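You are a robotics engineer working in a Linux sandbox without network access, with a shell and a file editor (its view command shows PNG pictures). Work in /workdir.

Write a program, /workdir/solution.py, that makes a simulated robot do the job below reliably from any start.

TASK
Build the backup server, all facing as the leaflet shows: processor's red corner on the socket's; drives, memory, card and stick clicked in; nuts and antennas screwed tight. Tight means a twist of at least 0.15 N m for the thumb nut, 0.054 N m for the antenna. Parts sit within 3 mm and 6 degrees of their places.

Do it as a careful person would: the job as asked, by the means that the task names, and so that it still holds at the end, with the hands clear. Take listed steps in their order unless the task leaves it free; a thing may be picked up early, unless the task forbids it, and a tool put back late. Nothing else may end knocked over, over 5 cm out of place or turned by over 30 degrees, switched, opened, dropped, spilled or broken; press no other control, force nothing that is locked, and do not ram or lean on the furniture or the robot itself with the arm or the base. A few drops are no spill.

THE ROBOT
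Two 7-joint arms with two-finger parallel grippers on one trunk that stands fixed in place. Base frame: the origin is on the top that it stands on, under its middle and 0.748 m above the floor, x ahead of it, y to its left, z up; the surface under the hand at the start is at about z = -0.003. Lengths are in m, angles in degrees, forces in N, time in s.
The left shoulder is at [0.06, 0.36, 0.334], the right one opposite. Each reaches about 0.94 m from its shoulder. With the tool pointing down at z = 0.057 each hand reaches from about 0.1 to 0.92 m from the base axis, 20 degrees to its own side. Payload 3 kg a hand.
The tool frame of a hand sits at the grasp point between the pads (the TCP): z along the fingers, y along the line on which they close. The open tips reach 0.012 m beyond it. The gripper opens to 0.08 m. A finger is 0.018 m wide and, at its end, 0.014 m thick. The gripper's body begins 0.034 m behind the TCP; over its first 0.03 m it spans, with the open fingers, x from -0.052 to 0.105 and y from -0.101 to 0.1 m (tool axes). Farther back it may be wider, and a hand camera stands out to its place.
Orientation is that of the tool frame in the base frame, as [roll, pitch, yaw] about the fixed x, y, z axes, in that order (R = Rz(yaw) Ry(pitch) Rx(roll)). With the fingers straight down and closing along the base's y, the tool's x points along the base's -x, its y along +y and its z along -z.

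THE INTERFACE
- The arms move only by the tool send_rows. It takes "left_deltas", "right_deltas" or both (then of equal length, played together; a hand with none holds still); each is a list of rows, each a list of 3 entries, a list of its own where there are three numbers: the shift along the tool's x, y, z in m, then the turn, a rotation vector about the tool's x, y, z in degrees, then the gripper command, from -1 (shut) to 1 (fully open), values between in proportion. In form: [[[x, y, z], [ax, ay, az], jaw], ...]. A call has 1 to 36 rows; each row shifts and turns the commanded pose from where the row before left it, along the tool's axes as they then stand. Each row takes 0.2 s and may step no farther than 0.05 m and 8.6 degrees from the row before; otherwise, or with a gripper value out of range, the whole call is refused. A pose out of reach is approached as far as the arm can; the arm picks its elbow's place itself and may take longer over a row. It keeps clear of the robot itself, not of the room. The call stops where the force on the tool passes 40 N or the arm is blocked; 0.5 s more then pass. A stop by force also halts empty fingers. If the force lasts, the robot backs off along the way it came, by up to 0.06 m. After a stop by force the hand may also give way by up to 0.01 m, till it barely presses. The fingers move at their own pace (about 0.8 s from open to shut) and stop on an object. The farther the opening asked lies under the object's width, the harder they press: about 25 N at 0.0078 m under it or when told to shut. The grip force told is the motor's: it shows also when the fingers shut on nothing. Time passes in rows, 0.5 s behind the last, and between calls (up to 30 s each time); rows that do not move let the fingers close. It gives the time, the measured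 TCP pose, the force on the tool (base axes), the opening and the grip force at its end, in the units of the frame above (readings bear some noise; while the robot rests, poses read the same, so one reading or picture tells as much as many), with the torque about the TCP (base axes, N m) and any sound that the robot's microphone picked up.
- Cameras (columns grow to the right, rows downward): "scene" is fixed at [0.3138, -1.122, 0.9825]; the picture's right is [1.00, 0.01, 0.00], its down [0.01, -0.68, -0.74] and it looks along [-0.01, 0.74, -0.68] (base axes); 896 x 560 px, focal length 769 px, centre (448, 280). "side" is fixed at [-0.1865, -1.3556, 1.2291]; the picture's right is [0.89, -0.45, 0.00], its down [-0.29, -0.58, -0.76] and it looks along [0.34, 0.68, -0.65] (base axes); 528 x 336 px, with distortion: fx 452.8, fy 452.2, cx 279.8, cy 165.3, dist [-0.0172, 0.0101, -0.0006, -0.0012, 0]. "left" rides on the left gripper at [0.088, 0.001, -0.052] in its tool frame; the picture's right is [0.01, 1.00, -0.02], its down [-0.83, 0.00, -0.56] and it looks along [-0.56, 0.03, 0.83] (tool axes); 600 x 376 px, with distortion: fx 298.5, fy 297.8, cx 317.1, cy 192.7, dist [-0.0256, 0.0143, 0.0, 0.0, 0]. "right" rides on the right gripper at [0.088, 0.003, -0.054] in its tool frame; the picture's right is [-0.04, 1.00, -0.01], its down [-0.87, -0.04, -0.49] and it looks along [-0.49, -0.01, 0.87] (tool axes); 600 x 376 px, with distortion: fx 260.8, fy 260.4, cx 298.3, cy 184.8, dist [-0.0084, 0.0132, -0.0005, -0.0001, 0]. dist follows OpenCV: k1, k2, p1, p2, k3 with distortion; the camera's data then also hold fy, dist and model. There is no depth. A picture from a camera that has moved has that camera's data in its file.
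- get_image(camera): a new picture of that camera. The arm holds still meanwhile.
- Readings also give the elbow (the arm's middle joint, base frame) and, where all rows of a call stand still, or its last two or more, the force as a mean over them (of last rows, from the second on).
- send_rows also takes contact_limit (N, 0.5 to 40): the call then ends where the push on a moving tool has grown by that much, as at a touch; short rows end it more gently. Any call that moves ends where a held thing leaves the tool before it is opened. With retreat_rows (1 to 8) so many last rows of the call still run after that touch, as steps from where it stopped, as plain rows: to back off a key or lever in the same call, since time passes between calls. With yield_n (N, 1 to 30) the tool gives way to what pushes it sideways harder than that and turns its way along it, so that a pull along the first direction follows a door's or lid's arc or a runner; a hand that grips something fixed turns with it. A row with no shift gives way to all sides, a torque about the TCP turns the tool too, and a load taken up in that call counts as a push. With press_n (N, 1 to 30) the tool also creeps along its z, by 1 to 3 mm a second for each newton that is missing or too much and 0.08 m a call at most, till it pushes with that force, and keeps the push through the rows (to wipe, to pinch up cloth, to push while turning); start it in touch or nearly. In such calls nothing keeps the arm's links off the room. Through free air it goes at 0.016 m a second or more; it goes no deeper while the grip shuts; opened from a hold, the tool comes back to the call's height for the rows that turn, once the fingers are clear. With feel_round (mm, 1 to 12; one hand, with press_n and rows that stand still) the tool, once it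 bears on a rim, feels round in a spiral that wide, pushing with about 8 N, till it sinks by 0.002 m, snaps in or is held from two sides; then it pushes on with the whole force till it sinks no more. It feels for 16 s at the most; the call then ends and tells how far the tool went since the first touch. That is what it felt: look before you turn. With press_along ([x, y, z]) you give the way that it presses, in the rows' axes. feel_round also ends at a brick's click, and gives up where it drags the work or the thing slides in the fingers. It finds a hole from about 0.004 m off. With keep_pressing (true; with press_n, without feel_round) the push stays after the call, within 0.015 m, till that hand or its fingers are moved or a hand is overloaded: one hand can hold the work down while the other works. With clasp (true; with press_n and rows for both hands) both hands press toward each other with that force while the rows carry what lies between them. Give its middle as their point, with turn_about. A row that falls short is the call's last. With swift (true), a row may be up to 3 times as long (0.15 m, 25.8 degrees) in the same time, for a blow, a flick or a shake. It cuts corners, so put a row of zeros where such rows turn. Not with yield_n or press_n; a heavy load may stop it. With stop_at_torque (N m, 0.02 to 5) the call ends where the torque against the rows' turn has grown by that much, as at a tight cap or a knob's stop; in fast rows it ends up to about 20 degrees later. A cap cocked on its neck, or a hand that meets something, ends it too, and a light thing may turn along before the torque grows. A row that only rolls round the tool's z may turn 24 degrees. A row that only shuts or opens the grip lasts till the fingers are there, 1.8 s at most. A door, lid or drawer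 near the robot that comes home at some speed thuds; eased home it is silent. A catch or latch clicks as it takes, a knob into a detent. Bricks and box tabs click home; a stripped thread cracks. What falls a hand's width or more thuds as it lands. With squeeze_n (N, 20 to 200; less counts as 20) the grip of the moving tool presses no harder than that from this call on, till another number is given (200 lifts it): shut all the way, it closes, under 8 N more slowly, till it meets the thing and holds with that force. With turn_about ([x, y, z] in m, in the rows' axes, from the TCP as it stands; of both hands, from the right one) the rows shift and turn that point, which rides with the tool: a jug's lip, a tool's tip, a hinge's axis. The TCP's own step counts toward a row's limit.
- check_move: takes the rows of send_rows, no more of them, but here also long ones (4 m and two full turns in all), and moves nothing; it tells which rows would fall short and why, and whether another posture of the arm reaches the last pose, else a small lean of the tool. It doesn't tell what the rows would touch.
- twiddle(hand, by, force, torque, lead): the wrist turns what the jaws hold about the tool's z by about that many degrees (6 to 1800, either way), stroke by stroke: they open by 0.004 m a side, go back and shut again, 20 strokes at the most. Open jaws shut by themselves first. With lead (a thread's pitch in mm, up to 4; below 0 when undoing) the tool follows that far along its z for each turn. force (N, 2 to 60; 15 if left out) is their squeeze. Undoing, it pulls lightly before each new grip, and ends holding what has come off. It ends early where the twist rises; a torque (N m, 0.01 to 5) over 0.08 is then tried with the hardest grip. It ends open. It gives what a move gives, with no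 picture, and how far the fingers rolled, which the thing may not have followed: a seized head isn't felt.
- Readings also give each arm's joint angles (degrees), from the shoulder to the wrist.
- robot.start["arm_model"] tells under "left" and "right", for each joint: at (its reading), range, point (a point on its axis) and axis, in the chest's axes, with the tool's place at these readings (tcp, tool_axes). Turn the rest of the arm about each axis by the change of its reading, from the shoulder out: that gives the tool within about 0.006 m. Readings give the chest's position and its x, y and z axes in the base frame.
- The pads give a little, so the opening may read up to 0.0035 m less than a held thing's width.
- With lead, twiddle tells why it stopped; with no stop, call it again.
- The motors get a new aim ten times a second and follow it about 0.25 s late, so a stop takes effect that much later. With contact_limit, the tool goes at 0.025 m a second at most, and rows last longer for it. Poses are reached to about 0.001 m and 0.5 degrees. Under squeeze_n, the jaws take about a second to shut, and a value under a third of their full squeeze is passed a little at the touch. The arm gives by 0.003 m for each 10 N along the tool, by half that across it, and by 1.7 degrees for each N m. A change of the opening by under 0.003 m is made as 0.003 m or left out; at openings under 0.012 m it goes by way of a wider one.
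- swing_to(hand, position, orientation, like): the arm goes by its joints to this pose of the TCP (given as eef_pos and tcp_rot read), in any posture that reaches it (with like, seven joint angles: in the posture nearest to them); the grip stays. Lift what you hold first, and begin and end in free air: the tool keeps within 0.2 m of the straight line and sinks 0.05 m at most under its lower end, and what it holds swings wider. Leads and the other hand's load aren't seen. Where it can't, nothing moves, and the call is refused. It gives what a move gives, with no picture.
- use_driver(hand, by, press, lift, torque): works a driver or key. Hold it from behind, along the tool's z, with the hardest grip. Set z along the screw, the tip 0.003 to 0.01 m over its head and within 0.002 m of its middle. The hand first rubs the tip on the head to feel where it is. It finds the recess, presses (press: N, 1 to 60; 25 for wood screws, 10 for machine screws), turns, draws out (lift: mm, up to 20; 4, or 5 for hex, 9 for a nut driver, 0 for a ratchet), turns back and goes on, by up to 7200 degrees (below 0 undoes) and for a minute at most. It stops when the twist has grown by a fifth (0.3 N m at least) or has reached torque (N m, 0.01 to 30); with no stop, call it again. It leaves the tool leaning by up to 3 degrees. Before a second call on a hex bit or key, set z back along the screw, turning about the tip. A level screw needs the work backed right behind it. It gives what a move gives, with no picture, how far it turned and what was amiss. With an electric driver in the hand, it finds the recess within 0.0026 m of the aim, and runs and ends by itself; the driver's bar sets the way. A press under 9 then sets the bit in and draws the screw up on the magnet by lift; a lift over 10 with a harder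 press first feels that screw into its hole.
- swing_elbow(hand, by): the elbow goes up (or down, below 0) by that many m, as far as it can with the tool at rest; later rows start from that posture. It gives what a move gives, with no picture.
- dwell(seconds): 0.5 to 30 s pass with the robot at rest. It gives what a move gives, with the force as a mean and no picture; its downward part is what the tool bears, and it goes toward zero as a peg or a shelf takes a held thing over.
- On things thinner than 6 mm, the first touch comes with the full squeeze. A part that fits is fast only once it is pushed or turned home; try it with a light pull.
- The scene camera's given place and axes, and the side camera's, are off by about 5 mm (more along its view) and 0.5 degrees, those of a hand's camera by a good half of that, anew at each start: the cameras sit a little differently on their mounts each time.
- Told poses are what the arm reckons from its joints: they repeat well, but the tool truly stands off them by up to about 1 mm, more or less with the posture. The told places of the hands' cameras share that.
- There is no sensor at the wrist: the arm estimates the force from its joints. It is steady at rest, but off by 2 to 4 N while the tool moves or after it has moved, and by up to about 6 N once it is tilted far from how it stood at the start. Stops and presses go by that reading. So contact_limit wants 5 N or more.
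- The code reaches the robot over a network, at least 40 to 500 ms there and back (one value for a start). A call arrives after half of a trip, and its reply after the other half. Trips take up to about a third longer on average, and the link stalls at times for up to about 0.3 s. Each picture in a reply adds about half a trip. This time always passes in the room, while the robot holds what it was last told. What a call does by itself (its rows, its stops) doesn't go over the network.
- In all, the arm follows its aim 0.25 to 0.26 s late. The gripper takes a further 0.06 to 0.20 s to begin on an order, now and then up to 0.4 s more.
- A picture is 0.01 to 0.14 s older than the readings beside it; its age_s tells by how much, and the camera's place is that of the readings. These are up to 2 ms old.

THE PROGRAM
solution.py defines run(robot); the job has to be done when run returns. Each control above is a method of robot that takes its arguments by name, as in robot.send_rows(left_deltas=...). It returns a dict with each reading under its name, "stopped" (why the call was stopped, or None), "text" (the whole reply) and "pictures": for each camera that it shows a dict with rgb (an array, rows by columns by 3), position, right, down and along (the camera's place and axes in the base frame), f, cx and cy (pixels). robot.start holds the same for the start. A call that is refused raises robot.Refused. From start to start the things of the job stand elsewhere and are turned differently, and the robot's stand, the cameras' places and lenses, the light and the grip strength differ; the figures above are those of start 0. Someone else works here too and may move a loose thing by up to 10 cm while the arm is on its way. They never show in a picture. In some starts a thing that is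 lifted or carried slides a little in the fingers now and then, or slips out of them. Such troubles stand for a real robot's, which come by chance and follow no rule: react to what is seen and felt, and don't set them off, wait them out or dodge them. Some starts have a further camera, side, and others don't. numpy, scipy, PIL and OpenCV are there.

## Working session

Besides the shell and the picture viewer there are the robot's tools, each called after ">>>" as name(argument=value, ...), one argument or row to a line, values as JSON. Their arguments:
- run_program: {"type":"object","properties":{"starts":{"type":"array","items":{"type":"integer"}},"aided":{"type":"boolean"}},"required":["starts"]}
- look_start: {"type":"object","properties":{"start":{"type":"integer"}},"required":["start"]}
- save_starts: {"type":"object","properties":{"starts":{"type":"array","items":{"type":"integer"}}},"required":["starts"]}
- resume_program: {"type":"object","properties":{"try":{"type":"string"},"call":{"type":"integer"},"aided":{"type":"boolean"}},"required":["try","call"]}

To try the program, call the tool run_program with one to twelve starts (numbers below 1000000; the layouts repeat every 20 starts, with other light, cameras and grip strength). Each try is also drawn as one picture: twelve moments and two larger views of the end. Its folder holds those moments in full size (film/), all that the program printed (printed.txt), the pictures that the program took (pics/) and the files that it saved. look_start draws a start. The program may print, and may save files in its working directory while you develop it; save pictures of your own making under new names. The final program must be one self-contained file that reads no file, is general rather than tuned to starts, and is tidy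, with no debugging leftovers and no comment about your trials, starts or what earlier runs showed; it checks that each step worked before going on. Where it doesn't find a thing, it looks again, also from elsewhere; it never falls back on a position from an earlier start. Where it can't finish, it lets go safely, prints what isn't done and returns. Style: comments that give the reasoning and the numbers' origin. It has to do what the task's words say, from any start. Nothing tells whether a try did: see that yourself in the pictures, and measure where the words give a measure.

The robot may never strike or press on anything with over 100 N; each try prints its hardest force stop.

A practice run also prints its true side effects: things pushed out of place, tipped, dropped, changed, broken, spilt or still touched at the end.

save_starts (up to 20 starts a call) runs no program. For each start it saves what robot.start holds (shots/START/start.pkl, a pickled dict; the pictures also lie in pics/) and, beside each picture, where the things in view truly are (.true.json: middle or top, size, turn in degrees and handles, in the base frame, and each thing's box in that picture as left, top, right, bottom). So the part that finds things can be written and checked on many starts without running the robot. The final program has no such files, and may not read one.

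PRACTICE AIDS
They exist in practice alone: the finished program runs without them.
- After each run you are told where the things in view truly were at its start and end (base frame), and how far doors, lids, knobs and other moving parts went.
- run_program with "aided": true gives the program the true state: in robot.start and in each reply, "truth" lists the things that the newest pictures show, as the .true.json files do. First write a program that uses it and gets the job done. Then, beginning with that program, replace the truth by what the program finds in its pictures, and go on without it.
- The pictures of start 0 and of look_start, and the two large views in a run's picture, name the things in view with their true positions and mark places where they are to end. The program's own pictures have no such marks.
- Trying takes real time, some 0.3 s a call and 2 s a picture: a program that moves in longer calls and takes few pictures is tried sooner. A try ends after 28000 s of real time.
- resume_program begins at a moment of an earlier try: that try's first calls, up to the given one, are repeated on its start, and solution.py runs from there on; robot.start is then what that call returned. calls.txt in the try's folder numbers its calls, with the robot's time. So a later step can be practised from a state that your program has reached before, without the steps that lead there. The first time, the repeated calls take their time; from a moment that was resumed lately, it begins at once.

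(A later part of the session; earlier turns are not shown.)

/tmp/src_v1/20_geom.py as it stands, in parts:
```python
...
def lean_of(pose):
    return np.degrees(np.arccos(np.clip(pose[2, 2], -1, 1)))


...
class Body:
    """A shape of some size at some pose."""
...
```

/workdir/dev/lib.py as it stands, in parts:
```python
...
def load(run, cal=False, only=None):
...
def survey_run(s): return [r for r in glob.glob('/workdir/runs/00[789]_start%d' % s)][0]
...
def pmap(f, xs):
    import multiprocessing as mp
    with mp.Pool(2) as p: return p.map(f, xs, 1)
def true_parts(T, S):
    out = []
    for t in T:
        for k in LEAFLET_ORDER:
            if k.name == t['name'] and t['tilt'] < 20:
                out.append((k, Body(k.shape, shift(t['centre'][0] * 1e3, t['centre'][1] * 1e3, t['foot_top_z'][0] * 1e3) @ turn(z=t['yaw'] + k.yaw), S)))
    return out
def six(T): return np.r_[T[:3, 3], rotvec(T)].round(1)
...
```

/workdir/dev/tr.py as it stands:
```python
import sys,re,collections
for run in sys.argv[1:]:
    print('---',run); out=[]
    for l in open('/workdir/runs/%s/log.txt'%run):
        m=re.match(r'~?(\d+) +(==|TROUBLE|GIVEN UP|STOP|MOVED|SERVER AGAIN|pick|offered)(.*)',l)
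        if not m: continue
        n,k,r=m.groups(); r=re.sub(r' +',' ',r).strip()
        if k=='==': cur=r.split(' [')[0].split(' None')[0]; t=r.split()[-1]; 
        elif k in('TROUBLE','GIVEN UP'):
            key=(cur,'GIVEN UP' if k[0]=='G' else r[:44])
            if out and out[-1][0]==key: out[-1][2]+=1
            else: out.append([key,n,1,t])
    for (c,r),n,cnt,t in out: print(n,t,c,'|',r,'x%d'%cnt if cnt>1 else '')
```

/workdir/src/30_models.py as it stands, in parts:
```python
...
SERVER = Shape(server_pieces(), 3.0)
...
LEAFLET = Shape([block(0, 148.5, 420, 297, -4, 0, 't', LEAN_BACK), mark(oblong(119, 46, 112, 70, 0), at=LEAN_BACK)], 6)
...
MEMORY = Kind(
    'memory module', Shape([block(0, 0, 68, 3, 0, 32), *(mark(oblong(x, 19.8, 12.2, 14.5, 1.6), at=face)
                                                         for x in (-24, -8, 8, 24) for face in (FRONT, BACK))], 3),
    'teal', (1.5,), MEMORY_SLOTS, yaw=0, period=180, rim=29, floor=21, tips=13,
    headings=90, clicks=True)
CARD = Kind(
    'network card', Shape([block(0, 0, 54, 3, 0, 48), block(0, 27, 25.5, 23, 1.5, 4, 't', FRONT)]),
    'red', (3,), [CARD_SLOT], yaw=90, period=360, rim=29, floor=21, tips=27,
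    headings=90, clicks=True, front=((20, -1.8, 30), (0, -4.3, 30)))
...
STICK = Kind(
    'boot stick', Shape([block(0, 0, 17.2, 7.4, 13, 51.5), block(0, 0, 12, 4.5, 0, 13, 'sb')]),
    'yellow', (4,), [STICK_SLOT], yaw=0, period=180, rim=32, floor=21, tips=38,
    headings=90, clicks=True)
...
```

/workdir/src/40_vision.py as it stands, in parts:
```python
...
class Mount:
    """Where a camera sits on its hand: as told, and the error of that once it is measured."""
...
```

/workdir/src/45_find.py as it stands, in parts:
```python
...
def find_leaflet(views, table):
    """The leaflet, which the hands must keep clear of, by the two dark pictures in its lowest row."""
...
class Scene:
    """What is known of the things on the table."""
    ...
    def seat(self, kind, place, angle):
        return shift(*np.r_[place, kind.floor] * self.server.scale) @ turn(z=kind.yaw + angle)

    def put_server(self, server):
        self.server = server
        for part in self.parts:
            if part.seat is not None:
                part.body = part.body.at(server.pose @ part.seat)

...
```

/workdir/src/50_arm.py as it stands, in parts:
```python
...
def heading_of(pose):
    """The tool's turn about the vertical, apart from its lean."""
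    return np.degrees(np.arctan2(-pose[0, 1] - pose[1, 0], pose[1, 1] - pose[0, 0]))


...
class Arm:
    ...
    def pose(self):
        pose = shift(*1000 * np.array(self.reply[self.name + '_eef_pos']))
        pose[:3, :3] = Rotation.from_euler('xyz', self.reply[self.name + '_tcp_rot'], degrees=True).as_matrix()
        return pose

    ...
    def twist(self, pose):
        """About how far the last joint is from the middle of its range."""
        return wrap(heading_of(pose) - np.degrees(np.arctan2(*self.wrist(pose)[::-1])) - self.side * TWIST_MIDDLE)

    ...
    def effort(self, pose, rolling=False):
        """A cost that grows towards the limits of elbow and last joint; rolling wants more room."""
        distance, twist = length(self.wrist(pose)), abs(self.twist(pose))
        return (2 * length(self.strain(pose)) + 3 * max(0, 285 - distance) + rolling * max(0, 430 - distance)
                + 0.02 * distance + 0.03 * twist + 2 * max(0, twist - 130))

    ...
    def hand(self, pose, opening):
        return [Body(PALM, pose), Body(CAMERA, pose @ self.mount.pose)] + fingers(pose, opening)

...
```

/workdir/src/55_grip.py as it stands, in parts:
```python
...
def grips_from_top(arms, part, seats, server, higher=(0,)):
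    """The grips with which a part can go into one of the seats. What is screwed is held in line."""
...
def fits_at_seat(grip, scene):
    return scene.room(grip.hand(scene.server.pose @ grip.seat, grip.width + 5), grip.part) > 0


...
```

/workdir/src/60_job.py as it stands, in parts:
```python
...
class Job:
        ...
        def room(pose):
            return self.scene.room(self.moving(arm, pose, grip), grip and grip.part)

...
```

```bash
cd /workdir && python3 dev/tr.py 016_start26 016_start31 | cut -c1-110; ls -la --time-style=full-iso runs/016_start*/log.txt runs/016_start*/cal.pk runs/015_start*/log.txt runs/015_start*/cal.pk | awk '{print $6,$7,$9}'; for s in 39 26 31 33; do grep '==' runs/016_start$s/log.txt | tail -1; done
```

```text
--- 016_start26
131 122s processor | it is not home x2
193 313s processor | no hand gets at it x5
197 331s processor | GIVEN UP 
283 451s network card | no hand gets at it x7
377 505s network card | GIVEN UP 
571 519s coin cell | no hand gets at it x7
715 769s coin cell | GIVEN UP 
749 779s heat sink | it is not home 
860 835s heat sink | it does not enter its seat 
916 1002s heat sink | stopped in row 5 (left hand): the force on t 
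920 1002s heat sink | the hand fell short 
941 1096s heat sink | it is not home 
1026 1127s heat sink | it is nowhere to be seen x2
1103 1217s heat sink | GIVEN UP 
1123 1311s cooling fan | stopped in row 6 (left hand): the force on t x2
1152 1363s cooling fan | stopped in row 1 (left hand): the force on t 
1173 1393s cooling fan | it is not home 
1258 1422s cooling fan | it is nowhere to be seen x3
1412 1624s cooling fan | GIVEN UP 
1445 1725s thumb nut | it did not come tight x7
1741 4198s boot stick | the hand fell short 
1761 4232s boot stick | no hand gets at it 
1787 4245s boot stick | the hand fell short 
1807 4269s boot stick | no hand gets at it x4
1855 4300s boot stick | GIVEN UP 
--- 016_start31
144 104s processor | the fingers met something x2
203 219s processor | it was moved x2
247 278s processor | stopped in row 25 (right hand): the held thi 
388 422s memory module | no hand gets at it x8
640 554s memory module | GIVEN UP 
744 642s coin cell | stopped in row 5 (right hand): the force on  
790 712s coin cell | stopped in row 4 (right hand): the force on  
854 788s coin cell | stopped in row 1 (right hand): the force on  
884 873s coin cell | stopped in row 5 (right hand): the force on  
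909 916s coin cell | stopped in row 2 (right hand): the force on  x2
1028 1042s heat sink | it is not home x7
1295 1388s heat sink | GIVEN UP 
1341 1459s cooling fan | it is not home x4
1579 1658s thumb nut | it is nowhere to be seen 
1618 1739s thumb nut | stopped in row 5 (left hand): the force on t 
1681 1783s thumb nut | no hand gets at it 
1758 1805s thumb nut | it is nowhere to be seen x4
1989 2008s thumb nut | GIVEN UP 
2066 2085s thumb nut | it is nowhere to be seen x7
2528 2486s thumb nut | GIVEN UP 
2549 2559s antenna | the hand fell short 
2571 2590s antenna | the server is not where it was x6
2694 2720s antenna | GIVEN UP 
2745 2756s antenna | stopped in row 6 (right hand): the force on  
2759 2807s antenna | the fingers met something 
2771 2823s antenna | stopped in row 6 (right hand): the force on  
2785 2839s antenna | the fingers met something x2
2829 2881s antenna | stopped in row 6 (right hand): the force on  
2866 2909s antenna | it was moved 
2866 2909s antenna | GIVEN UP 
2973 2951s boot stick | its place stays in doubt x7
3603 3473s boot stick | GIVEN UP 
3626 3565s hard drive | stopped in row 10 (right hand): the force on x7
3673 3663s hard drive | GIVEN UP 
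3717 3688s hard drive | the server is not where it was x7
3867 3851s hard drive | GIVEN UP 
3914 3890s hard drive | the server is not where it was x2
4030 3962s hard drive | it is nowhere to be seen 
4074 4049s hard drive | the server is not where it was x4
4163 4173s hard drive | GIVEN UP 
4244 4211s hard drive | it is nowhere to be seen x7
4706 4661s hard drive | GIVEN UP 
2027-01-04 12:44:28.839180762 runs/015_start21/cal.pk
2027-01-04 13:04:26.665937843 runs/015_start21/log.txt
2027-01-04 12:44:35.593882469 runs/015_start24/cal.pk
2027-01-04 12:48:50.286734889 runs/015_start24/log.txt
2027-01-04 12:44:29.946174566 runs/015_start33/cal.pk
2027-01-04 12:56:46.057921008 runs/015_start33/log.txt
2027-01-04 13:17:52.121956037 runs/016_start26/cal.pk
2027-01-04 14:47:18.688034405 runs/016_start26/log.txt
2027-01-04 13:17:38.704476467 runs/016_start31/cal.pk
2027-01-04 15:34:09.898266173 runs/016_start31/log.txt
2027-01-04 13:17:27.624849317 runs/016_start33/cal.pk
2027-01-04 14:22:29.750325302 runs/016_start33/log.txt
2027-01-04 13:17:38.737263055 runs/016_start39/cal.pk
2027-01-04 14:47:23.175347037 runs/016_start39/log.txt
1634 == hard drive [ 431. -343.   53.] 4706s
1943 == hard drive [ 378. -204.   58.] 4452s
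4630 == hard drive None 4661s
2286 == hard drive [ 317. -445.   58.] 3044s
```

```bash
cd /workdir && cat > dev/chk.py <<'E'
import pickle,sys,re
import numpy as np
run,a,b=sys.argv[1],int(sys.argv[2]),int(sys.argv[3])
f=open('/workdir/runs/%s/rec.pk'%run,'rb'); n=-1
while True:
    try: name,kw,rep=pickle.load(f)
    except EOFError: break
    if isinstance(rep,dict): n+=1
    if n>b: break
    if n>=a:
        if not isinstance(rep,dict): print(n,name,rep[:200]); continue
        if name=='check_move':
            h=list(kw)[0]; print(n,'chk',h[0],len(kw[h]),rep['text'][:int(sys.argv[4]) if len(sys.argv)>4 else 260].replace('\n',' '))
        elif name=='get_image': print(n,'img')
        else:
            h=kw.get('hand') or list(kw)[0].split('_')[0]
            print(n,name[:6],h[0],len(kw.get(h+'_deltas',[])),(np.array(rep[h+'_eef_pos'])*1000).round(1),np.round(rep[h+'_tcp_rot']),np.round(rep[h+'_joint angles']).astype(int),np.round(rep[h+'_force']),round(rep[h+'_gripper_width']*1000,1),(rep['stopped'] or '')[15:80],rep.get('heard') or '')
E
python3 dev/chk.py 016_start26 272 285 400; grep -E '^~?(27[0-9]|28[0-5]) ' runs/016_start26/log.txt | cut -c1-100
```

```text
272 chk l 18 left hand would fall short: row 12, 13, 14, 15, 16, 17, 18 (row 12: the arm would meet the other arm; short by 0.038 m and 7.0 degrees; no clear posture reaches the last pose from here)
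273 chk l 18 left hand would fall short: row 9, 10, 11, 12, 13, 14, 15, 16, 17, 18 (row 9: the arm would meet the other arm; short by 0.012 m and 2.0 degrees; no clear posture reaches the last pose from here)
274 chk l 29 left hand would fall short: row 21, 22, 23, 24, 25, 26, 27, 28, 29 (row 21: the arm would meet the other arm; short by 0.019 m and 8.0 degrees; no clear posture reaches the last pose from here)
275 chk l 18 left hand would fall short: row 12, 13, 14, 15, 16, 17, 18 (row 12: the arm would meet the other arm; short by 0.021 m and 4.0 degrees; no clear posture reaches the last pose from here)
276 chk l 18 left hand would fall short: row 12, 13, 14, 15, 16, 17, 18 (row 12: the arm would meet the other arm; short by 0.019 m and 4.0 degrees; no clear posture reaches the last pose from here)
277 chk l 29 left hand would fall short: row 21, 22, 23, 24, 25, 26, 27, 28, 29 (row 21: the arm would meet the other arm; short by 0.021 m and 9.0 degrees; no clear posture reaches the last pose from here)
278 chk l 28 left hand would fall short: row 19, 20, 21, 22, 23, 24, 25, 26, 27, 28 (row 19: the arm would meet the other arm; short by 0.01 m and 5.0 degrees; no clear posture reaches the last pose from here)
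279 chk l 28 left hand would fall short: row 17, 18, 19, 20, 21, 22, 23, 24, 25, 26, 27, 28 (row 17: the arm would meet the other arm; short by 0.01 m and 5.0 degrees; no clear posture reaches the last pose from here)
280 chk l 28 left hand would fall short: row 20, 21, 22, 23, 24, 25, 26, 27, 28 (row 20: the arm would meet the other arm; short by 0.015 m and 6.0 degrees; no clear posture reaches the last pose from here)
281 chk l 28 left hand would fall short: row 21, 22, 23, 24, 25, 26, 27, 28 (row 21: the arm would meet the other arm; short by 0.015 m and 7.0 degrees; no clear posture reaches the last pose from here)
282 chk l 28 left hand would fall short: row 20, 21, 22, 23, 24, 25, 26, 27, 28 (row 20: the arm would meet the other arm; short by 0.015 m and 7.0 degrees; no clear posture reaches the last pose from here)
283 chk l 18 left hand would fall short: row 13, 14, 15, 16, 17, 18 (row 13: the arm would meet the other arm; short by 0.039 m and 10.0 degrees; no clear posture reaches the last pose from here)
284 send_r l 1 [361.2  11.2 101.4] [-180.  -30.   62.] [ 97  22 -40 134 -16  45 -47] [ 2.  1. -0.] 75.7  
285 send_r l 1 [361.1  11.2 101.3] [-180.  -30.   62.] [ 97  22 -40 134 -16  45 -47] [ 2.  1. -0.] 79.8  
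270   option (220, np.float64(16.4)) left w 6 lean 50
271   option (256, np.float64(16.2)) left w 6 lean 30
272   option (266, np.float64(16.2)) left w 6 lean 60
273   option (287, np.float64(5.1)) left w 6 lean 30
274   option (297, np.float64(15.8)) left w 6 lean 20
275   option (300, np.float64(3.2)) left w 6 lean 10
276   option (329, np.float64(13.4)) left w 6 lean 20
277   option (357, np.float64(16.2)) left w 6 lean 40
278   option (364, np.float64(16.4)) left w 6 lean 50
279   option (366, np.float64(17.3)) left w 6 lean 10
280   option (391, np.float64(16.2)) left w 6 lean 30
281   option (392, np.float64(17.0)) left w 6 lean 0
282   option (275, np.float64(0.1)) left w 6 lean 0
283   TROUBLE no hand gets at it
```

```bash
cd /workdir && cat dev/ik.py; python3 -c "
import pickle
s=pickle.load(open('shots/0/start.pkl','rb'))
import numpy as np
np.set_printoptions(precision=3,suppress=True,linewidth=150)
for h in ('left','right'):
  for k,v in s['arm_model'][h].items(): print(h,k,np.array(v).tolist())
"
```

```text
import pickle
for f in ['../src/10_head.py', '../src/20_geom.py','../src/40_vision.py','../src/50_arm.py']: exec(open(f).read())
from scipy.optimize import least_squares
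np.set_printoptions(precision=1,suppress=True,linewidth=200)
m=pickle.load(open('/workdir/shots/0/start.pkl','rb'))['arm_model']['left']
P=np.array(m['point'])*1e3+[0,0,334]; A=np.array(m['axis']); T0=shift(*np.array(m['tcp'])*1e3+[0,0,334]); T0[:3,:3]=np.array(m['tool_axes']).T; R=np.array(m['range'])
def fk(q):
    T=np.eye(4)
    for p,a,d in zip(P,A,q-np.array(m['at'])): T=T@shift(*p)@turn(*a*d)@shift(*-p)
    return T@T0
def ik(T):
    best=None
    for q0 in ([0,-20,0,160,0,60,0],[60,-50,-40,165,60,60,0],[-60,-50,40,165,-60,60,0],[90,80,-90,165,60,60,0],[0,-80,0,165,0,90,0]):
        def f(q): e=inverse(T)@fk(q); return np.r_[e[:3,3],5*rotvec(e),1e-3*(q-q0)]
        s=least_squares(f,q0,bounds=(R[:,0]+1,R[:,1]-1),max_nfev=40)
        if s.cost<.1: return s.x
if __name__=='__main__':
  for z in (30,60,110,180,250):
    for r in range(120,330,20):
        q=ik(tool_pose((60+r,360,z)))
        if q is not None:
            print(z,r,q)
            if abs(q[0])<5: break
left at [65.36, 5.38, -37.88, 124.94, 4.24, 50.85, 24.94]
left range [[-164.0, 164.0], [-99.0, 99.0], [-164.0, 164.0], [6.0, 174.0], [-164.0, 164.0], [-33.0, 179.0], [-209.0, 119.0]]
left point [[0.06, 0.36, 0.0], [0.06, 0.36, 0.0], [0.0723, 0.3331, 0.3146], [0.1454, 0.2953, 0.3085], [0.4601, 0.1424, 0.1301], [0.4601, 0.1424, 0.1301], [0.54, 0.1053, 0.0232]]
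left axis [[0.0, 0.0, -1.0], [0.9089, 0.417, 0.0], [-0.0391, 0.0851, -0.9956], [0.4625, 0.8848, 0.0575], [-0.7037, 0.3269, 0.6308], [0.4214, 0.9069, 0.0002], [-0.0007, 0.0001, 1.0]]
left slides [False, False, False, False, False, False, False]
left tcp [0.5401, 0.1053, -0.0768]
left tool_axes [[-1.0, -0.0003, -0.0007], [-0.0003, 1.0, -0.0001], [0.0007, -0.0001, -1.0]]
right at [-1.93, -8.65, 0.34, 133.74, -0.01, 54.89, -1.64]
right range [[-164.0, 164.0], [-99.0, 99.0], [-164.0, 164.0], [6.0, 174.0], [-164.0, 164.0], [-33.0, 179.0], [-209.0, 119.0]]
right point [[0.06, -0.36, 0.0], [0.06, -0.36, 0.0], [0.0125, -0.3584, 0.3124], [0.094, -0.3607, 0.3248], [0.4555, -0.3709, 0.1716], [0.4555, -0.3709, 0.1716], [0.5435, -0.3734, 0.0646]]
right axis [[0.0, 0.0, 1.0], [0.0337, 0.9994, 0.0], [-0.1503, 0.0051, 0.9886], [0.0279, 0.9996, -0.0009], [0.8179, -0.0233, -0.5748], [0.0278, 0.9996, -0.001], [0.0003, -0.001, -1.0]]
right slides [False, False, False, False, False, False, False]
right tcp [0.5436, -0.3735, -0.0354]
right tool_axes [[-1.0, -0.0008, -0.0003], [-0.0008, 1.0, -0.001], [0.0003, -0.001, -1.0]]
```

```bash
cd /workdir && grep -E '^~?(26[0-9]) ' runs/016_start26/log.txt | cut -c1-100; python3 dev/chk.py 016_start26 266 271 300 | sed 's/would fall short: row [0-9, ]*//'; ls shots/6/pics; grep -E '^~?(5[3-7][0-9]) ' runs/016_start26/log.txt | cut -c1-80 | sed 's/np.float64//' | head -24; python3 dev/chk.py 016_start26 530 571 300 | sed 's/would fall short: row [0-9, ]*//' | cut -c1-190 | head -24
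```

```text
266   pushed 11 (np.float64(2.0), 17) (np.float64(1.2), 18) (np.float64(0.0), 18) [1.3 2.6] [-0.2 -0
269 == network card [ 194. -333.   32.] 451s
269   option (217, np.float64(16.2)) left w 6 lean 40
266 send_r l 2 [361.1   9.8  47.6] [180. -30.  63.] [ 95  31 -37 133 -11  38 -48] [ 1.  3. 18.] 69.7  snap
267 send_r l 4 [361.1   9.8  47.6] [180. -30.  62.] [ 95  31 -36 133 -11  38 -48] [ 2. -1.  1.] 69.7  
268 send_r l 1 [361.4  11.5  47.1] [-180.  -30.   62.] [ 94  31 -36 133 -11  38 -48] [ 1.  2. -0.] 75.7  
269 send_r l 10 [361.1  11.1 101.5] [-180.  -30.   62.] [ 97  22 -40 135 -16  45 -47] [ 2.  1. -0.] 75.7  
270 chk l 18 left hand (row 11: the arm would meet the other arm; short by 0.012 m and 2.0 degrees; no clear posture reaches the last pose from here)
271 chk l 18 left hand (row 10: the arm would meet the other arm; short by 0.011 m and 2.0 degrees; no clear posture reaches the last pose from here)
000_left.json
000_left.png
000_left.true.json
000_right.json
000_right.png
000_right.true.json
000_scene.json
000_scene.png
000_scene.true.json
000_side.json
000_side.png
000_side.true.json
~546   found coin cell 0.59 (array([0.3, 0.6]), '[ 0.3 -0.3  0.1] y0 t0')
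546   option (113, (3.4)) right w 3 lean 60
547   option (117, (19.6)) right w 3 lean 50
548   option (138, (24.4)) right w 3 lean 40
549   option (146, (41.1)) right w 3 lean 30
550   option (158, (30.0)) right w 3 lean 30
551   option (161, (4.2)) right w 3 lean 30
552   option (166, (42.2)) right w 3 lean 20
553   option (175, (33.5)) right w 3 lean 20
554   option (177, (40.3)) right w 3 lean 30
555   option (178, (16.3)) right w 3 lean 20
556   option (186, (31.9)) right w 3 lean 40
557   option (197, (42.2)) right w 3 lean 20
558   option (217, (31.9)) right w 3 lean 40
559   option (259, (23.1)) right w 3 lean 50
560   option (289, (23.1)) right w 3 lean 50
561   option (301, (3.4)) left w 3 lean 60
564   option (319, (12.2)) left w 3 lean 60
565   option (321, (12.2)) left w 3 lean 60
566   option (327, (12.2)) right w 3 lean 60
567   option (357, (12.2)) right w 3 lean 60
568   option (360, (19.6)) left w 3 lean 50
569   option (376, (23.1)) left w 3 lean 50
570   option (379, (23.1)) left w 3 lean 50
530 send_r r 5 [ 530.7 -271.6  334.4] [-180.  -34.  180.] [-21  12  32 103   1 100  12] [2. 2. 1.] 80.0  
531 img
532 chk r 3 every row is in reach
533 send_r r 3 [ 419.3 -272.4  284.4] [ 180.  -29. -180.] [-21 -12  31 135  10  84   4] [2. 2. 0.] 80.0  
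534 img
535 chk r 5 every row is in reach
536 send_r r 5 [ 288.9 -270.2  265.5] [-180.  -21. -180.] [-12 -42  28 161  21  81  -1] [ 0.  2. -0.] 80.0  
537 img
538 chk r 6 every row is in reach
539 send_r r 6 [ 289.1 -100.3  264.8] [-180.  -22. -180.] [ -6 -29  45 148  32  77  18] [1. 1. 0.] 80.0  
540 img
541 chk r 5 every row is in reach
542 send_r r 5 [418.6 -99.9 285.8] [ 180.  -28. -180.] [-17   0  47 124  14  82  24] [2. 2. 0.] 80.0  
543 img
544 chk r 3 every row is in reach
545 send_r r 3 [ 530.5 -100.2  334. ] [ 180.  -35. -180.] [-12  24  43  92   2 100  32] [2. 1. 0.] 80.0  
546 img
547 chk r 36 right hand (row 34: the arm would meet the robot's body; short by 0.032 m and 0.0 degrees; no clear posture reaches the last pose from here; it does with the tool turned by [2.0
548 chk r 36 right hand (row 34: the arm would meet the robot's body; short by 0.023 m and 0.0 degrees; no clear posture reaches the last pose from here; it does with the tool turned by [2.0
549 chk r 36 right hand (row 34: the arm would meet the robot's body; short by 0.012 m and 0.0 degrees; no clear posture reaches the last pose from here; it does with the tool turned by [6.0
550 chk r 21 right hand (row 12: the arm is stretched; short by 0.008 m and 1.0 degrees; no clear posture reaches the last pose from here)
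551 chk r 36 right hand (row 35: the arm would meet the robot's body; short by 0.043 m and 3.0 degrees; no clear posture reaches the last pose from here; it does with the tool turned by [6.0
552 chk r 21 right hand (row 20: the arm would meet the robot's body; short by 0.042 m and 3.0 degrees; no clear posture reaches the last pose from here; it does with the tool turned by [6.0
553 chk r 21 right hand (row 14: the arm is stretched; short by 0.029 m and 8.0 degrees; no clear posture reaches the last pose from here)
```

View /workdir/shots/6/pics/000_scene.png

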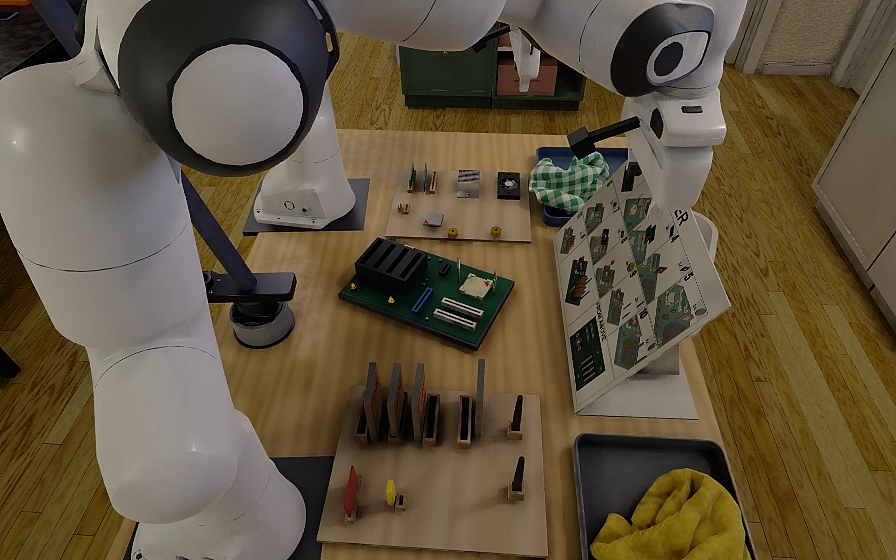

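```bash
cd /workdir && python3 dev/chk.py 016_start26 547 571 400 | sed -e 's/hand would fall short: row [0-9, ]*//' -e 's/no clear posture reaches the last pose from here/NOPOST/' -e 's/the arm would meet/meet/' -e 's/it does with the tool turned by/turn/' -e 's/degrees//g' | cut -c1-130; grep -E 'server \[' runs/016_start26/log.txt | head -1
```

```text
547 chk r 36 right (row 34: meet the robot's body; short by 0.032 m and 0.0 ; NOPOST; turn [2.0, 7.0, 13.0]  about the base axes)
548 chk r 36 right (row 34: meet the robot's body; short by 0.023 m and 0.0 ; NOPOST; turn [2.0, 9.0, 11.0]  about the base axes)
549 chk r 36 right (row 34: meet the robot's body; short by 0.012 m and 0.0 ; NOPOST; turn [6.0, 22.0, 19.0]  about the base axes)
550 chk r 21 right (row 12: the arm is stretched; short by 0.008 m and 1.0 ; NOPOST)
551 chk r 36 right (row 35: meet the robot's body; short by 0.043 m and 3.0 ; NOPOST; turn [6.0, 25.0, 15.0]  about the base axes)
552 chk r 21 right (row 20: meet the robot's body; short by 0.042 m and 3.0 ; NOPOST; turn [6.0, 25.0, 15.0]  about the base axes)
553 chk r 21 right (row 14: the arm is stretched; short by 0.029 m and 8.0 ; NOPOST)
554 chk r 36 right (row 35: meet the robot's body; short by 0.032 m and 3.0 ; NOPOST; turn [7.0, 27.0, 10.0]  about the base axes)
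555 chk r 36 right (row 26: the arm is stretched; short by 0.009 m and 4.0 ; NOPOST)
556 chk r 21 right (row 20: meet the robot's body; short by 0.031 m and 3.0 ; NOPOST; turn [7.0, 27.0, 10.0]  about the base axes)
557 chk r 21 right (row 10: the arm is stretched; short by 0.006 m and 1.0 ; NOPOST)
558 chk r 36 right (row 29: the arm is stretched; short by 0.009 m and 5.0 ; NOPOST)
559 chk r 36 right (row 22: the arm is stretched; short by 0.017 m and 7.0 ; NOPOST)
560 chk r 21 right (row 9: the arm is stretched; short by 0.017 m and 3.0 ; NOPOST)
561 chk r 36 right (row 19: the arm is stretched; short by 0.016 m and 7.0 ; NOPOST)
562 send_r r 20 [ 259.1 -690.5  340.8] [-180.    0.  120.] [-58 -29   0 146   0  63   1] [2. 2. 0.] 80.0  
563 swing_ r 0 [ 259.9 -689.8  339.8] [-180.    0.  120.] [-58 -29   0 146   0  62   2] [ 2.  2. -1.] 80.0  
564 chk l 30 left (row 28: meet the robot's body; short by 0.018 m and 0.0 ; NOPOST; turn [2.0, 7.0, 13.0]  about the base axes)
565 chk l 30 left (row 28: meet the robot's body; short by 0.015 m and 0.0 ; NOPOST; turn [2.0, 7.0, -13.0]  about the base axes)
566 chk l 20 left (row 18: meet the robot's body; short by 0.017 m and 0.0 ; NOPOST; turn [-9.0, 8.0, -9.0]  about the base axes)
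567 chk r 36 right (row 24: the arm is stretched; short by 0.019 m and 2.0 ; NOPOST)
568 chk r 36 right (row 24: the arm is stretched; short by 0.021 m and 4.0 ; NOPOST)
569 chk l 29 left (row 27: meet the robot's body; short by 0.004 m and 0.0 ; NOPOST; turn [2.0, 9.0, 12.0]  about the base axes)
570 chk l 29 left (row 28: meet the robot's body; short by 0.038 m and 5.0 ; NOPOST; turn [2.0, 9.0, -11.0]  about the base axes)
571 chk l 20 left (row 19: meet the robot's body; short by 0.038 m and 5.0 ; NOPOST; turn [-9.0, 9.0, -8.0]  about the base axes)
97 server [296.5  70.6  -2.3   0.    0.  152.6] 1.0270088459317126 17 leaflet [540.8   5.   -0.5   0.    0.   -4.2]
```

```bash
cd /workdir && cat dev/t_plan.py; cat dev/t_find.py; python3 - <<'E'
import json,numpy as np
c=json.load(open('shots/6/pics/000_scene.json')); print({k:(np.round(v,3).tolist() if not isinstance(v,str) else v) for k,v in c.items()})
P=np.array(c['position']);
def ray(u,v): return np.array(c['along'])+np.array(c['right'])*(u-c['cx'])/c['f']+np.array(c['down'])*(v-c['cy'])/c['f']
def onz(u,v,z): r=ray(u,v); return (P+r*(z-P[2])/r[2]).round(3)
def ony(u,v,y): r=ray(u,v); return (P+r*(y-P[1])/r[1]).round(3)
print('foot',onz(263,327,0),onz(296,327,0)); y=onz(263,327,0)[1]
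print('plate',ony(296,285,y),'pole',ony(240,280,y),ony(185,190,y)); print('base front',onz(355,200,0),onz(305,520,0))
E
```

```text
exec(open('/workdir/dev/lib.py').read())
D=pickle.load(open('/tmp/scene24.pk','rb'))
job=Job.__new__(Job); job.scene=sc=Scene(); job.working=None; job.grip=None; job.arms=[]
for nm,(told,err,sh) in zip(('left','right'),D['mounts']):
    a=Arm.__new__(Arm); a.name=nm; a.side=1 if nm=='left' else -1; a.shoulder=sh; a.mount=Mount(); a.mount.told=told; a.mount.error=err; job.arms.append(a)
sc.server=Body(SERVER,*D['server']); S=sc.server.scale; sc.leaflet=Body(LEAFLET,D['leaf']); job.table=sc.server.pose[2,3]
for p,P in zip(sc.parts,D['parts']): p.body=Body(p.kind.shape,P,S)
job.in_reach=lambda *a: True
print(six(sc.server.pose),S)
for kind in LEAFLET_ORDER:
    part=[p for p in sc.parts if p.kind is kind][0]; old=part.body
    seats=[sc.seat(kind,kind.places[0],a) for a in range(0,360,kind.period)]
    for nm,att in (('front',FRONT),('upside',turn(x=180))):
        if nm=='upside' and kind.name not in ('processor','heat sink','cooling fan','thumb nut'): continue
        b=resting(kind,S,att,job.table); part.body=b.at(shift(120,0)@b.pose)
        t=time.time()
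        try:
            g=job.choose(part,seats); m=meetings(g,job.takers(g,seats)); tk,pose=m[0][-2:]
            print(kind.name,nm,len(m),'taker w',round(tk.width),six(tk.hold),'gap',round(min(a.gap(b) for a in g.hand(np.eye(4),g.width+3) for b in tk.hand(np.eye(4),tk.width+3)),1),'eff',[round(x.arm.effort(pose@x.hold)) for x in (g,tk)], 'lean',[round(180-lean_of(pose@x.hold)) for x in (g,tk)], round(time.time()-t))
        except Trouble as e:
            gs=list(with_room(grips_from_above(job.arms,part),sc))
            print(kind.name,nm,e,round(time.time()-t),len(gs),gs and len(job.takers(gs[0],seats)))
            if gs:
                tk=job.takers(gs[0],seats)
                print(max((([round(float(a.gap(b)),1) for a in g.hand(np.eye(4),g.width+3) for b in k.hand(np.eye(4),k.width+3)]) for g in gs if g.arm is gs[0].arm for k in tk[::3]),key=min))
    part.body=old
exec(open('lib.py').read())
def one(s):
    views,mounts,T=load(survey_run(s),cal=True); B=load.server; P=true_parts(T,B.scale); vs=views[2:9]+views[14:21]; t0=time.time()
    b=find_server(vs); L=find_leaflet(vs,-4); p=pickle.load(open('../v/leaf.pk','rb'))[s][0]
    out=['%d'%s]
    balance(B,views[2:]); known=[B,L]; stat={}; W=find_ground(vs,B)
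    for k in PLAINEST_FIRST:
        F=search(k,vs,WORK_AREA,B,W,known); n=0
        if k is NUT and s==19: F=sorted(F+search(k,vs,WORK_AREA,B,W,known,True),key=lambda f:-f[0])
        for m,b in F:
            if any(b.gap(o)<0 for o in known[2:]): continue
            if n==len(k.places): stat.setdefault(k.name+' next',[]).append(m); break
            n+=1; known.append(b); stat.setdefault(k.name,[]).append(m)
        for b in known[-n:]:
            f=faced(k,b,vs,[o for o in known if o is not b]); d=min((length(f.middle-t.middle),abs(wrap(yaw_of(f.pose)-yaw_of(t.pose),k.period))*(not k.tight)) for kk,t in P if kk is k)
            if (d[0]>4 or d[1]>6) and not (k is ANTENNA and b.note[1]>.5): out.append('    %s %s %s at %s lean %.0f %s'%(k.name,np.round(d,1),np.array(b.note),b.middle.round(),lean_of(b.pose),faced.note if k.front else ''))
            if k.front: stat.setdefault(k.name+' front',[]).append(max(faced.note)); stat.setdefault(k.name+' back',[]).append(sorted(faced.note)[-2])
    out[0]+=' %.0f'%(time.time()-t0)
    return '\n'.join(out),stat
if __name__=='__main__':
    R=pmap(one,range(20)); print('\n'.join(r[0] for r in R if len(r[0])>9))
    for k in sorted({k for r in R for k in r[1]}): print(k,np.percentile(sum((r[1].get(k,[]) for r in R),[]),[0,10,50,90,100]))
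{'position': [0.327, -0.662, 0.781], 'right': [1.0, -0.026, 0.0], 'down': [-0.019, -0.715, -0.699], 'along': [0.018, 0.699, -0.715], 'f': 558.3, 'cx': 448.0, 'cy': 280.0, 'age_s': 0.11}
foot [ 0.01  -0.009  0.   ] [ 0.069 -0.01   0.   ]
plate [ 0.09  -0.009  0.108] pole [ 0.001 -0.009  0.122] [-0.028 -0.009  0.305]
base front [0.142 0.361 0.   ] [ 0.138 -0.356  0.   ]
```

```bash
cd /workdir && cat > dev/scenes.py <<'E'
exec(open('/workdir/dev/lib.py').read())
def _one(s):
    views,mounts,T=load(survey_run(s),cal=True); B=load.server
    return dict(server=(B.pose,B.scale),leaf=find_leaflet(views[2:9]+views[14:21],B.pose[2,3]).pose,mounts=[(mounts[h].told,mounts[h].error) for h in ('left','right')],parts=[(k.name,b.pose) for k,b in true_parts(T,B.scale)])
if not os.path.exists('/workdir/v/scenes.pk'): pickle.dump(pmap(_one,range(20)),open('/workdir/v/scenes.pk','wb'))
SC=pickle.load(open('/workdir/v/scenes.pk','rb'))
def make(s):
    D=SC[s]; job=Job.__new__(Job); job.scene=sc=Scene(); job.working=None; job.grip=None; job.arms=[]
    for nm,(told,err) in zip(('left','right'),D['mounts']):
        a=Arm.__new__(Arm); a.name=nm; a.side=1 if nm=='left' else -1; a.shoulder=np.array([60,360*a.side,334.]); a.mount=Mount(); a.mount.told=told; a.mount.error=err; job.arms.append(a)
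    sc.server=Body(SERVER,*D['server']); S=sc.server.scale; sc.leaflet=Body(LEAFLET,D['leaf']); job.table=sc.server.pose[2,3]
    left=list(D['parts'])
    for p in sc.parts:
        m=[i for i,x in enumerate(left) if x[0]==p.kind.name]
        if m: p.body=Body(p.kind.shape,left.pop(m[0])[1],S)
    return job
E
cat > /tmp/t.py <<'E'
exec(open('/workdir/dev/scenes.py').read())
job=make(6); sc=job.scene
for p,pl in zip([p for p in sc.parts if p.kind is MEMORY],MEMORY.places): p.seat=sc.seat(MEMORY,pl,0)
sc.put_server(sc.server)
part=[p for p in sc.parts if p.kind is CARD][0]; print(six(part.body.pose),[six(p.body.pose) for p in sc.parts if p.kind is STICK])
seats=[sc.seat(CARD,CARD.places[0],0)]
for g in grips_from_top(job.arms,part,seats,sc.server):
    if g.width>20 and g.cost+g.arm.effort(g.tool)<520: print(g.arm.name,round(heading_of(g.tool)),round(180-lean_of(g.tool)),'cost',round(g.cost),round(g.arm.effort(g.tool)),'twist',round(g.arm.twist(g.tool)),'room',round(sc.room(g.hand(part.body.pose,g.opening),part)),fits_at_seat(g,sc))
E
python3 /tmp/t.py
```

```text
[ 194. -332.    6.   -0.   -0.  -95.] [array([ 250., -337.,    6.,    0.,    0.,   82.])]
left -5 60 cost 85 36 twist 106 room -10 False
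right -5 60 cost 85 22 twist -52 room -10 False
left -5 50 cost 73 19 twist 108 room -10 False
right -5 50 cost 73 63 twist -53 room -10 False
left -5 40 cost 60 18 twist 109 room -10 False
right -5 40 cost 61 167 twist -54 room -10 False
left -5 30 cost 48 42 twist 111 room -10 True
right -5 30 cost 49 312 twist -55 room -10 True
left -5 20 cost 35 107 twist 114 room -9 True
right -5 20 cost 37 472 twist -56 room -9 True
left -5 10 cost 23 175 twist 116 room -10 True
left -5 0 cost 10 244 twist 119 room -10 True
left -5 10 cost 22 312 twist 122 room -1 True
left -5 20 cost 33 373 twist 125 room 5 True
left -5 30 cost 55 421 twist 127 room 11 False
left 175 30 cost 55 419 twist -53 room 11 True
left 175 20 cost 34 371 twist -55 room 5 True
left 175 10 cost 23 310 twist -58 room -1 True
left 175 0 cost 11 242 twist -61 room -10 True
left 175 10 cost 24 173 twist -64 room -10 True
left 175 20 cost 37 105 twist -66 room -9 True
right 175 20 cost 35 474 twist 124 room -9 True
left 175 30 cost 49 41 twist -69 room -10 False
right 175 30 cost 47 314 twist 125 room -10 False
left 175 40 cost 62 17 twist -71 room -10 False
right 175 40 cost 59 169 twist 126 room -10 False
left 175 50 cost 74 17 twist -72 room -10 False
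right 175 50 cost 72 65 twist 127 room -10 False
left 175 60 cost 87 35 twist -74 room -10 False
right 175 60 cost 84 24 twist 128 room -10 False
```

```bash
cd /workdir && cat > dev/ck.sh <<'E'
#!/bin/bash
python3 /workdir/dev/chk.py $1 $2 $3 400 | sed -e 's/hand would fall short: row [0-9, ]*//' -e 's/no clear posture reaches the last pose from here/NOPOST/' -e 's/the arm would meet/meet/' -e 's/it does with the tool turned by/turn/' -e 's/degrees//g' -e 's/about the base axes//' -e 's/every row is in reach/ok/' -e 's/  */ /g' -e 's/\[ /[/g' -e 's/\. / /g' -e 's/\.\]/]/g' -e 's/the force on the tool changed by as much as.*/touch/' -e 's/ (\(left\|right\) hand)://' | grep -v ' img$' | cut -c1-${4:-140}
E
chmod +x dev/ck.sh; dev/ck.sh 016_start26 1722 1742; grep -E '^~?17[23][0-9] ' runs/016_start26/log.txt | cut -c1-80 | sed 's/np.float64//'; echo; dev/ck.sh 016_start31 360 388 110| awk 'NR%2==0'; grep -E '^~?3[5-8][0-9] ' runs/016_start31/log.txt | cut -c1-80 | sed 's/np.float64//' | awk 'NR%2==0'
```

```text
1722 chk l 36 left (row 28: the arm is stretched; short by 0.011 m and 1.0 ; NOPOST)
1723 chk l 36 left (row 31: meet the other arm; short by 0.031 m and 7.0 ; NOPOST; turn [-30.0, 5.0, 0.0] )
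1724 chk l 36 left (row 30: the arm is stretched; short by 0.01 m and 2.0 ; NOPOST)
1725 chk l 36 left (row 31: the arm is stretched; short by 0.07 m and 23.0 ; NOPOST; turn [-18.0, 23.0, 7.0] )
1726 chk l 36 left (row 27: the arm is stretched; short by 0.022 m and 2.0 ; NOPOST)
1727 chk l 36 left (row 31: the arm is stretched; short by 0.016 m and 5.0 ; NOPOST)
1728 chk l 36 left (row 28: the arm is stretched; short by 0.013 m and 2.0 ; NOPOST)
1729 chk l 36 left (row 26: the arm is stretched; short by 0.021 m and 2.0 ; NOPOST)
1730 chk l 36 left (row 31: meet the other arm; short by 0.024 m and 7.0 ; NOPOST; turn [2.0, 15.0, 0.0] )
1731 chk r 26 ok
1732 chk r 36 ok
1733 chk r 18 ok
1734 send_r r 18 [282.7 -333.1 115.5] [169 -29 -152] [-20 -11 29 166 6 54 -24] [2 0 1] 80.0 
1736 chk r 8 ok
1737 send_r r 8 [282.7 -333.4 116.3] [150 -8 -97] [-14 -11 22 167 5 54 -78] [2 -0 -0] 80.0 
1739 send_r r 1 [282.7 -333.4 116.3] [150 -8 -97] [-14 -11 22 167 5 54 -78] [2 -0 -0] 19.3 
1740 send_r r 7 [254 -336.4 87.6] [175 -28 -96] [-24 -99 112 174 84 95 -103] [2 -1 -0] 19.3 
1741 send_r r 1 [253.9 -336.2 88.4] [176 -28 -96] [-23 -99 112 174 84 95 -103] [1 -1 0] 19.3 
1742 send_r r 1 [253.9 -336.2 88.3] [176 -28 -96] [-23 -99 112 174 84 95 -103] [1 -1 0] 19.3 
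1720   option (209, (4.0)) left w 8 lean 10
1721   option (216, (16.1)) left w 8 lean 40
1722   option (234, (20.4)) left w 8 lean 10
1723   option (249, (16.2)) left w 8 lean 30
1724   option (253, (16.2)) left w 8 lean 20
1725   option (270, (11.0)) left w 8 lean 50
1726   option (272, (19.7)) left w 8 lean 10
1727   option (273, (16.1)) left w 8 lean 40
1728   option (331, (5.9)) left w 8 lean 60
1729   option (339, (20.3)) left w 8 lean 0
1730   option (370, (4.3)) right w 8 lean 30
~1738   located 2 [ 1.3  0.5 -0.5  0.5 -1.   2. ] 0.5 [-0.7  0.   0.8] y-1 t0 

361 chk r 31 right (row 24: meet the other arm; short by 0.014 m and 8.0 ; NOPOST)
363 chk r 15 right (row 13: meet the robot's body; short by 0.04 m and 0.0 ; NOPOST; turn [11.0, 10.0, 4.0] )
365 chk r 15 right (row 13: meet the robot's body; short by 0.038 m and 0.0 ; NOPOST; turn [22.0, 20.0, 4.0] )
367 send_r r 24 [260.6 -689.9 341.2] [180 -0 120] [-45 -30 -13 146 -7 63 7] [1 2 1] 79.8 
369 chk l 36 left (row 33: meet the robot's body; short by 0.015 m and 0.0 ; NOPOST)
371 chk r 36 right (row 29: meet the other arm; short by 0.006 m and 2.0 ; NOPOST)
373 chk r 36 right (row 28: meet the other arm; short by 0.011 m and 3.0 ; NOPOST)
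375 chk r 36 right (row 29: meet the other arm; short by 0.045 m and 13.0 ; NOPOST; turn [22.0, 21.0, 0.0] )
377 chk r 36 right (row 29: meet the other arm; short by 0.065 m and 24.0 ; NOPOST)
379 chk r 36 right (row 29: meet the other arm; short by 0.049 m and 14.0 ; NOPOST)
381 chk r 36 right (row 29: meet the other arm; short by 0.041 m and 13.0 ; NOPOST)
383 chk r 36 right (row 28: meet the other arm; short by 0.032 m and 9.0 ; NOPOST)
385 chk r 36 right (row 29: meet the other arm; short by 0.074 m and 22.0 ; NOPOST)
387 chk r 36 right (row 29: meet the other arm; short by 0.043 m and 14.0 ; NOPOST)
356   seated [ 0.2 -0.9  1.5] 1.6 0.39 true [ 6.2 -0.3  1.7] y0 t7
356   option (113, (7.3)) right w 64 lean 60
358   option (165, (11.4)) right w 64 lean 30
360   option (206, (21.9)) right w 3 lean 20
362   option (217, (21.9)) right w 3 lean 20
364   option (239, (25.6)) right w 3 lean 10
366   option (256, (7.3)) left w 64 lean 60
370   option (267, (28.2)) right w 64 lean 0
372   option (273, (27.1)) right w 64 lean 60
374   option (292, (28.0)) right w 3 lean 0
376   option (307, (24.4)) right w 64 lean 40
378   option (315, (25.4)) right w 64 lean 10
380   option (323, (22.5)) right w 64 lean 20
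382   option (338, (25.2)) right w 64 lean 50
384   option (354, (22.5)) right w 64 lean 20
386   option (365, (22.8)) right w 3 lean 10
388   TROUBLE no hand gets at it
389   option (64, (12.4)) right w 64 lean 30
```

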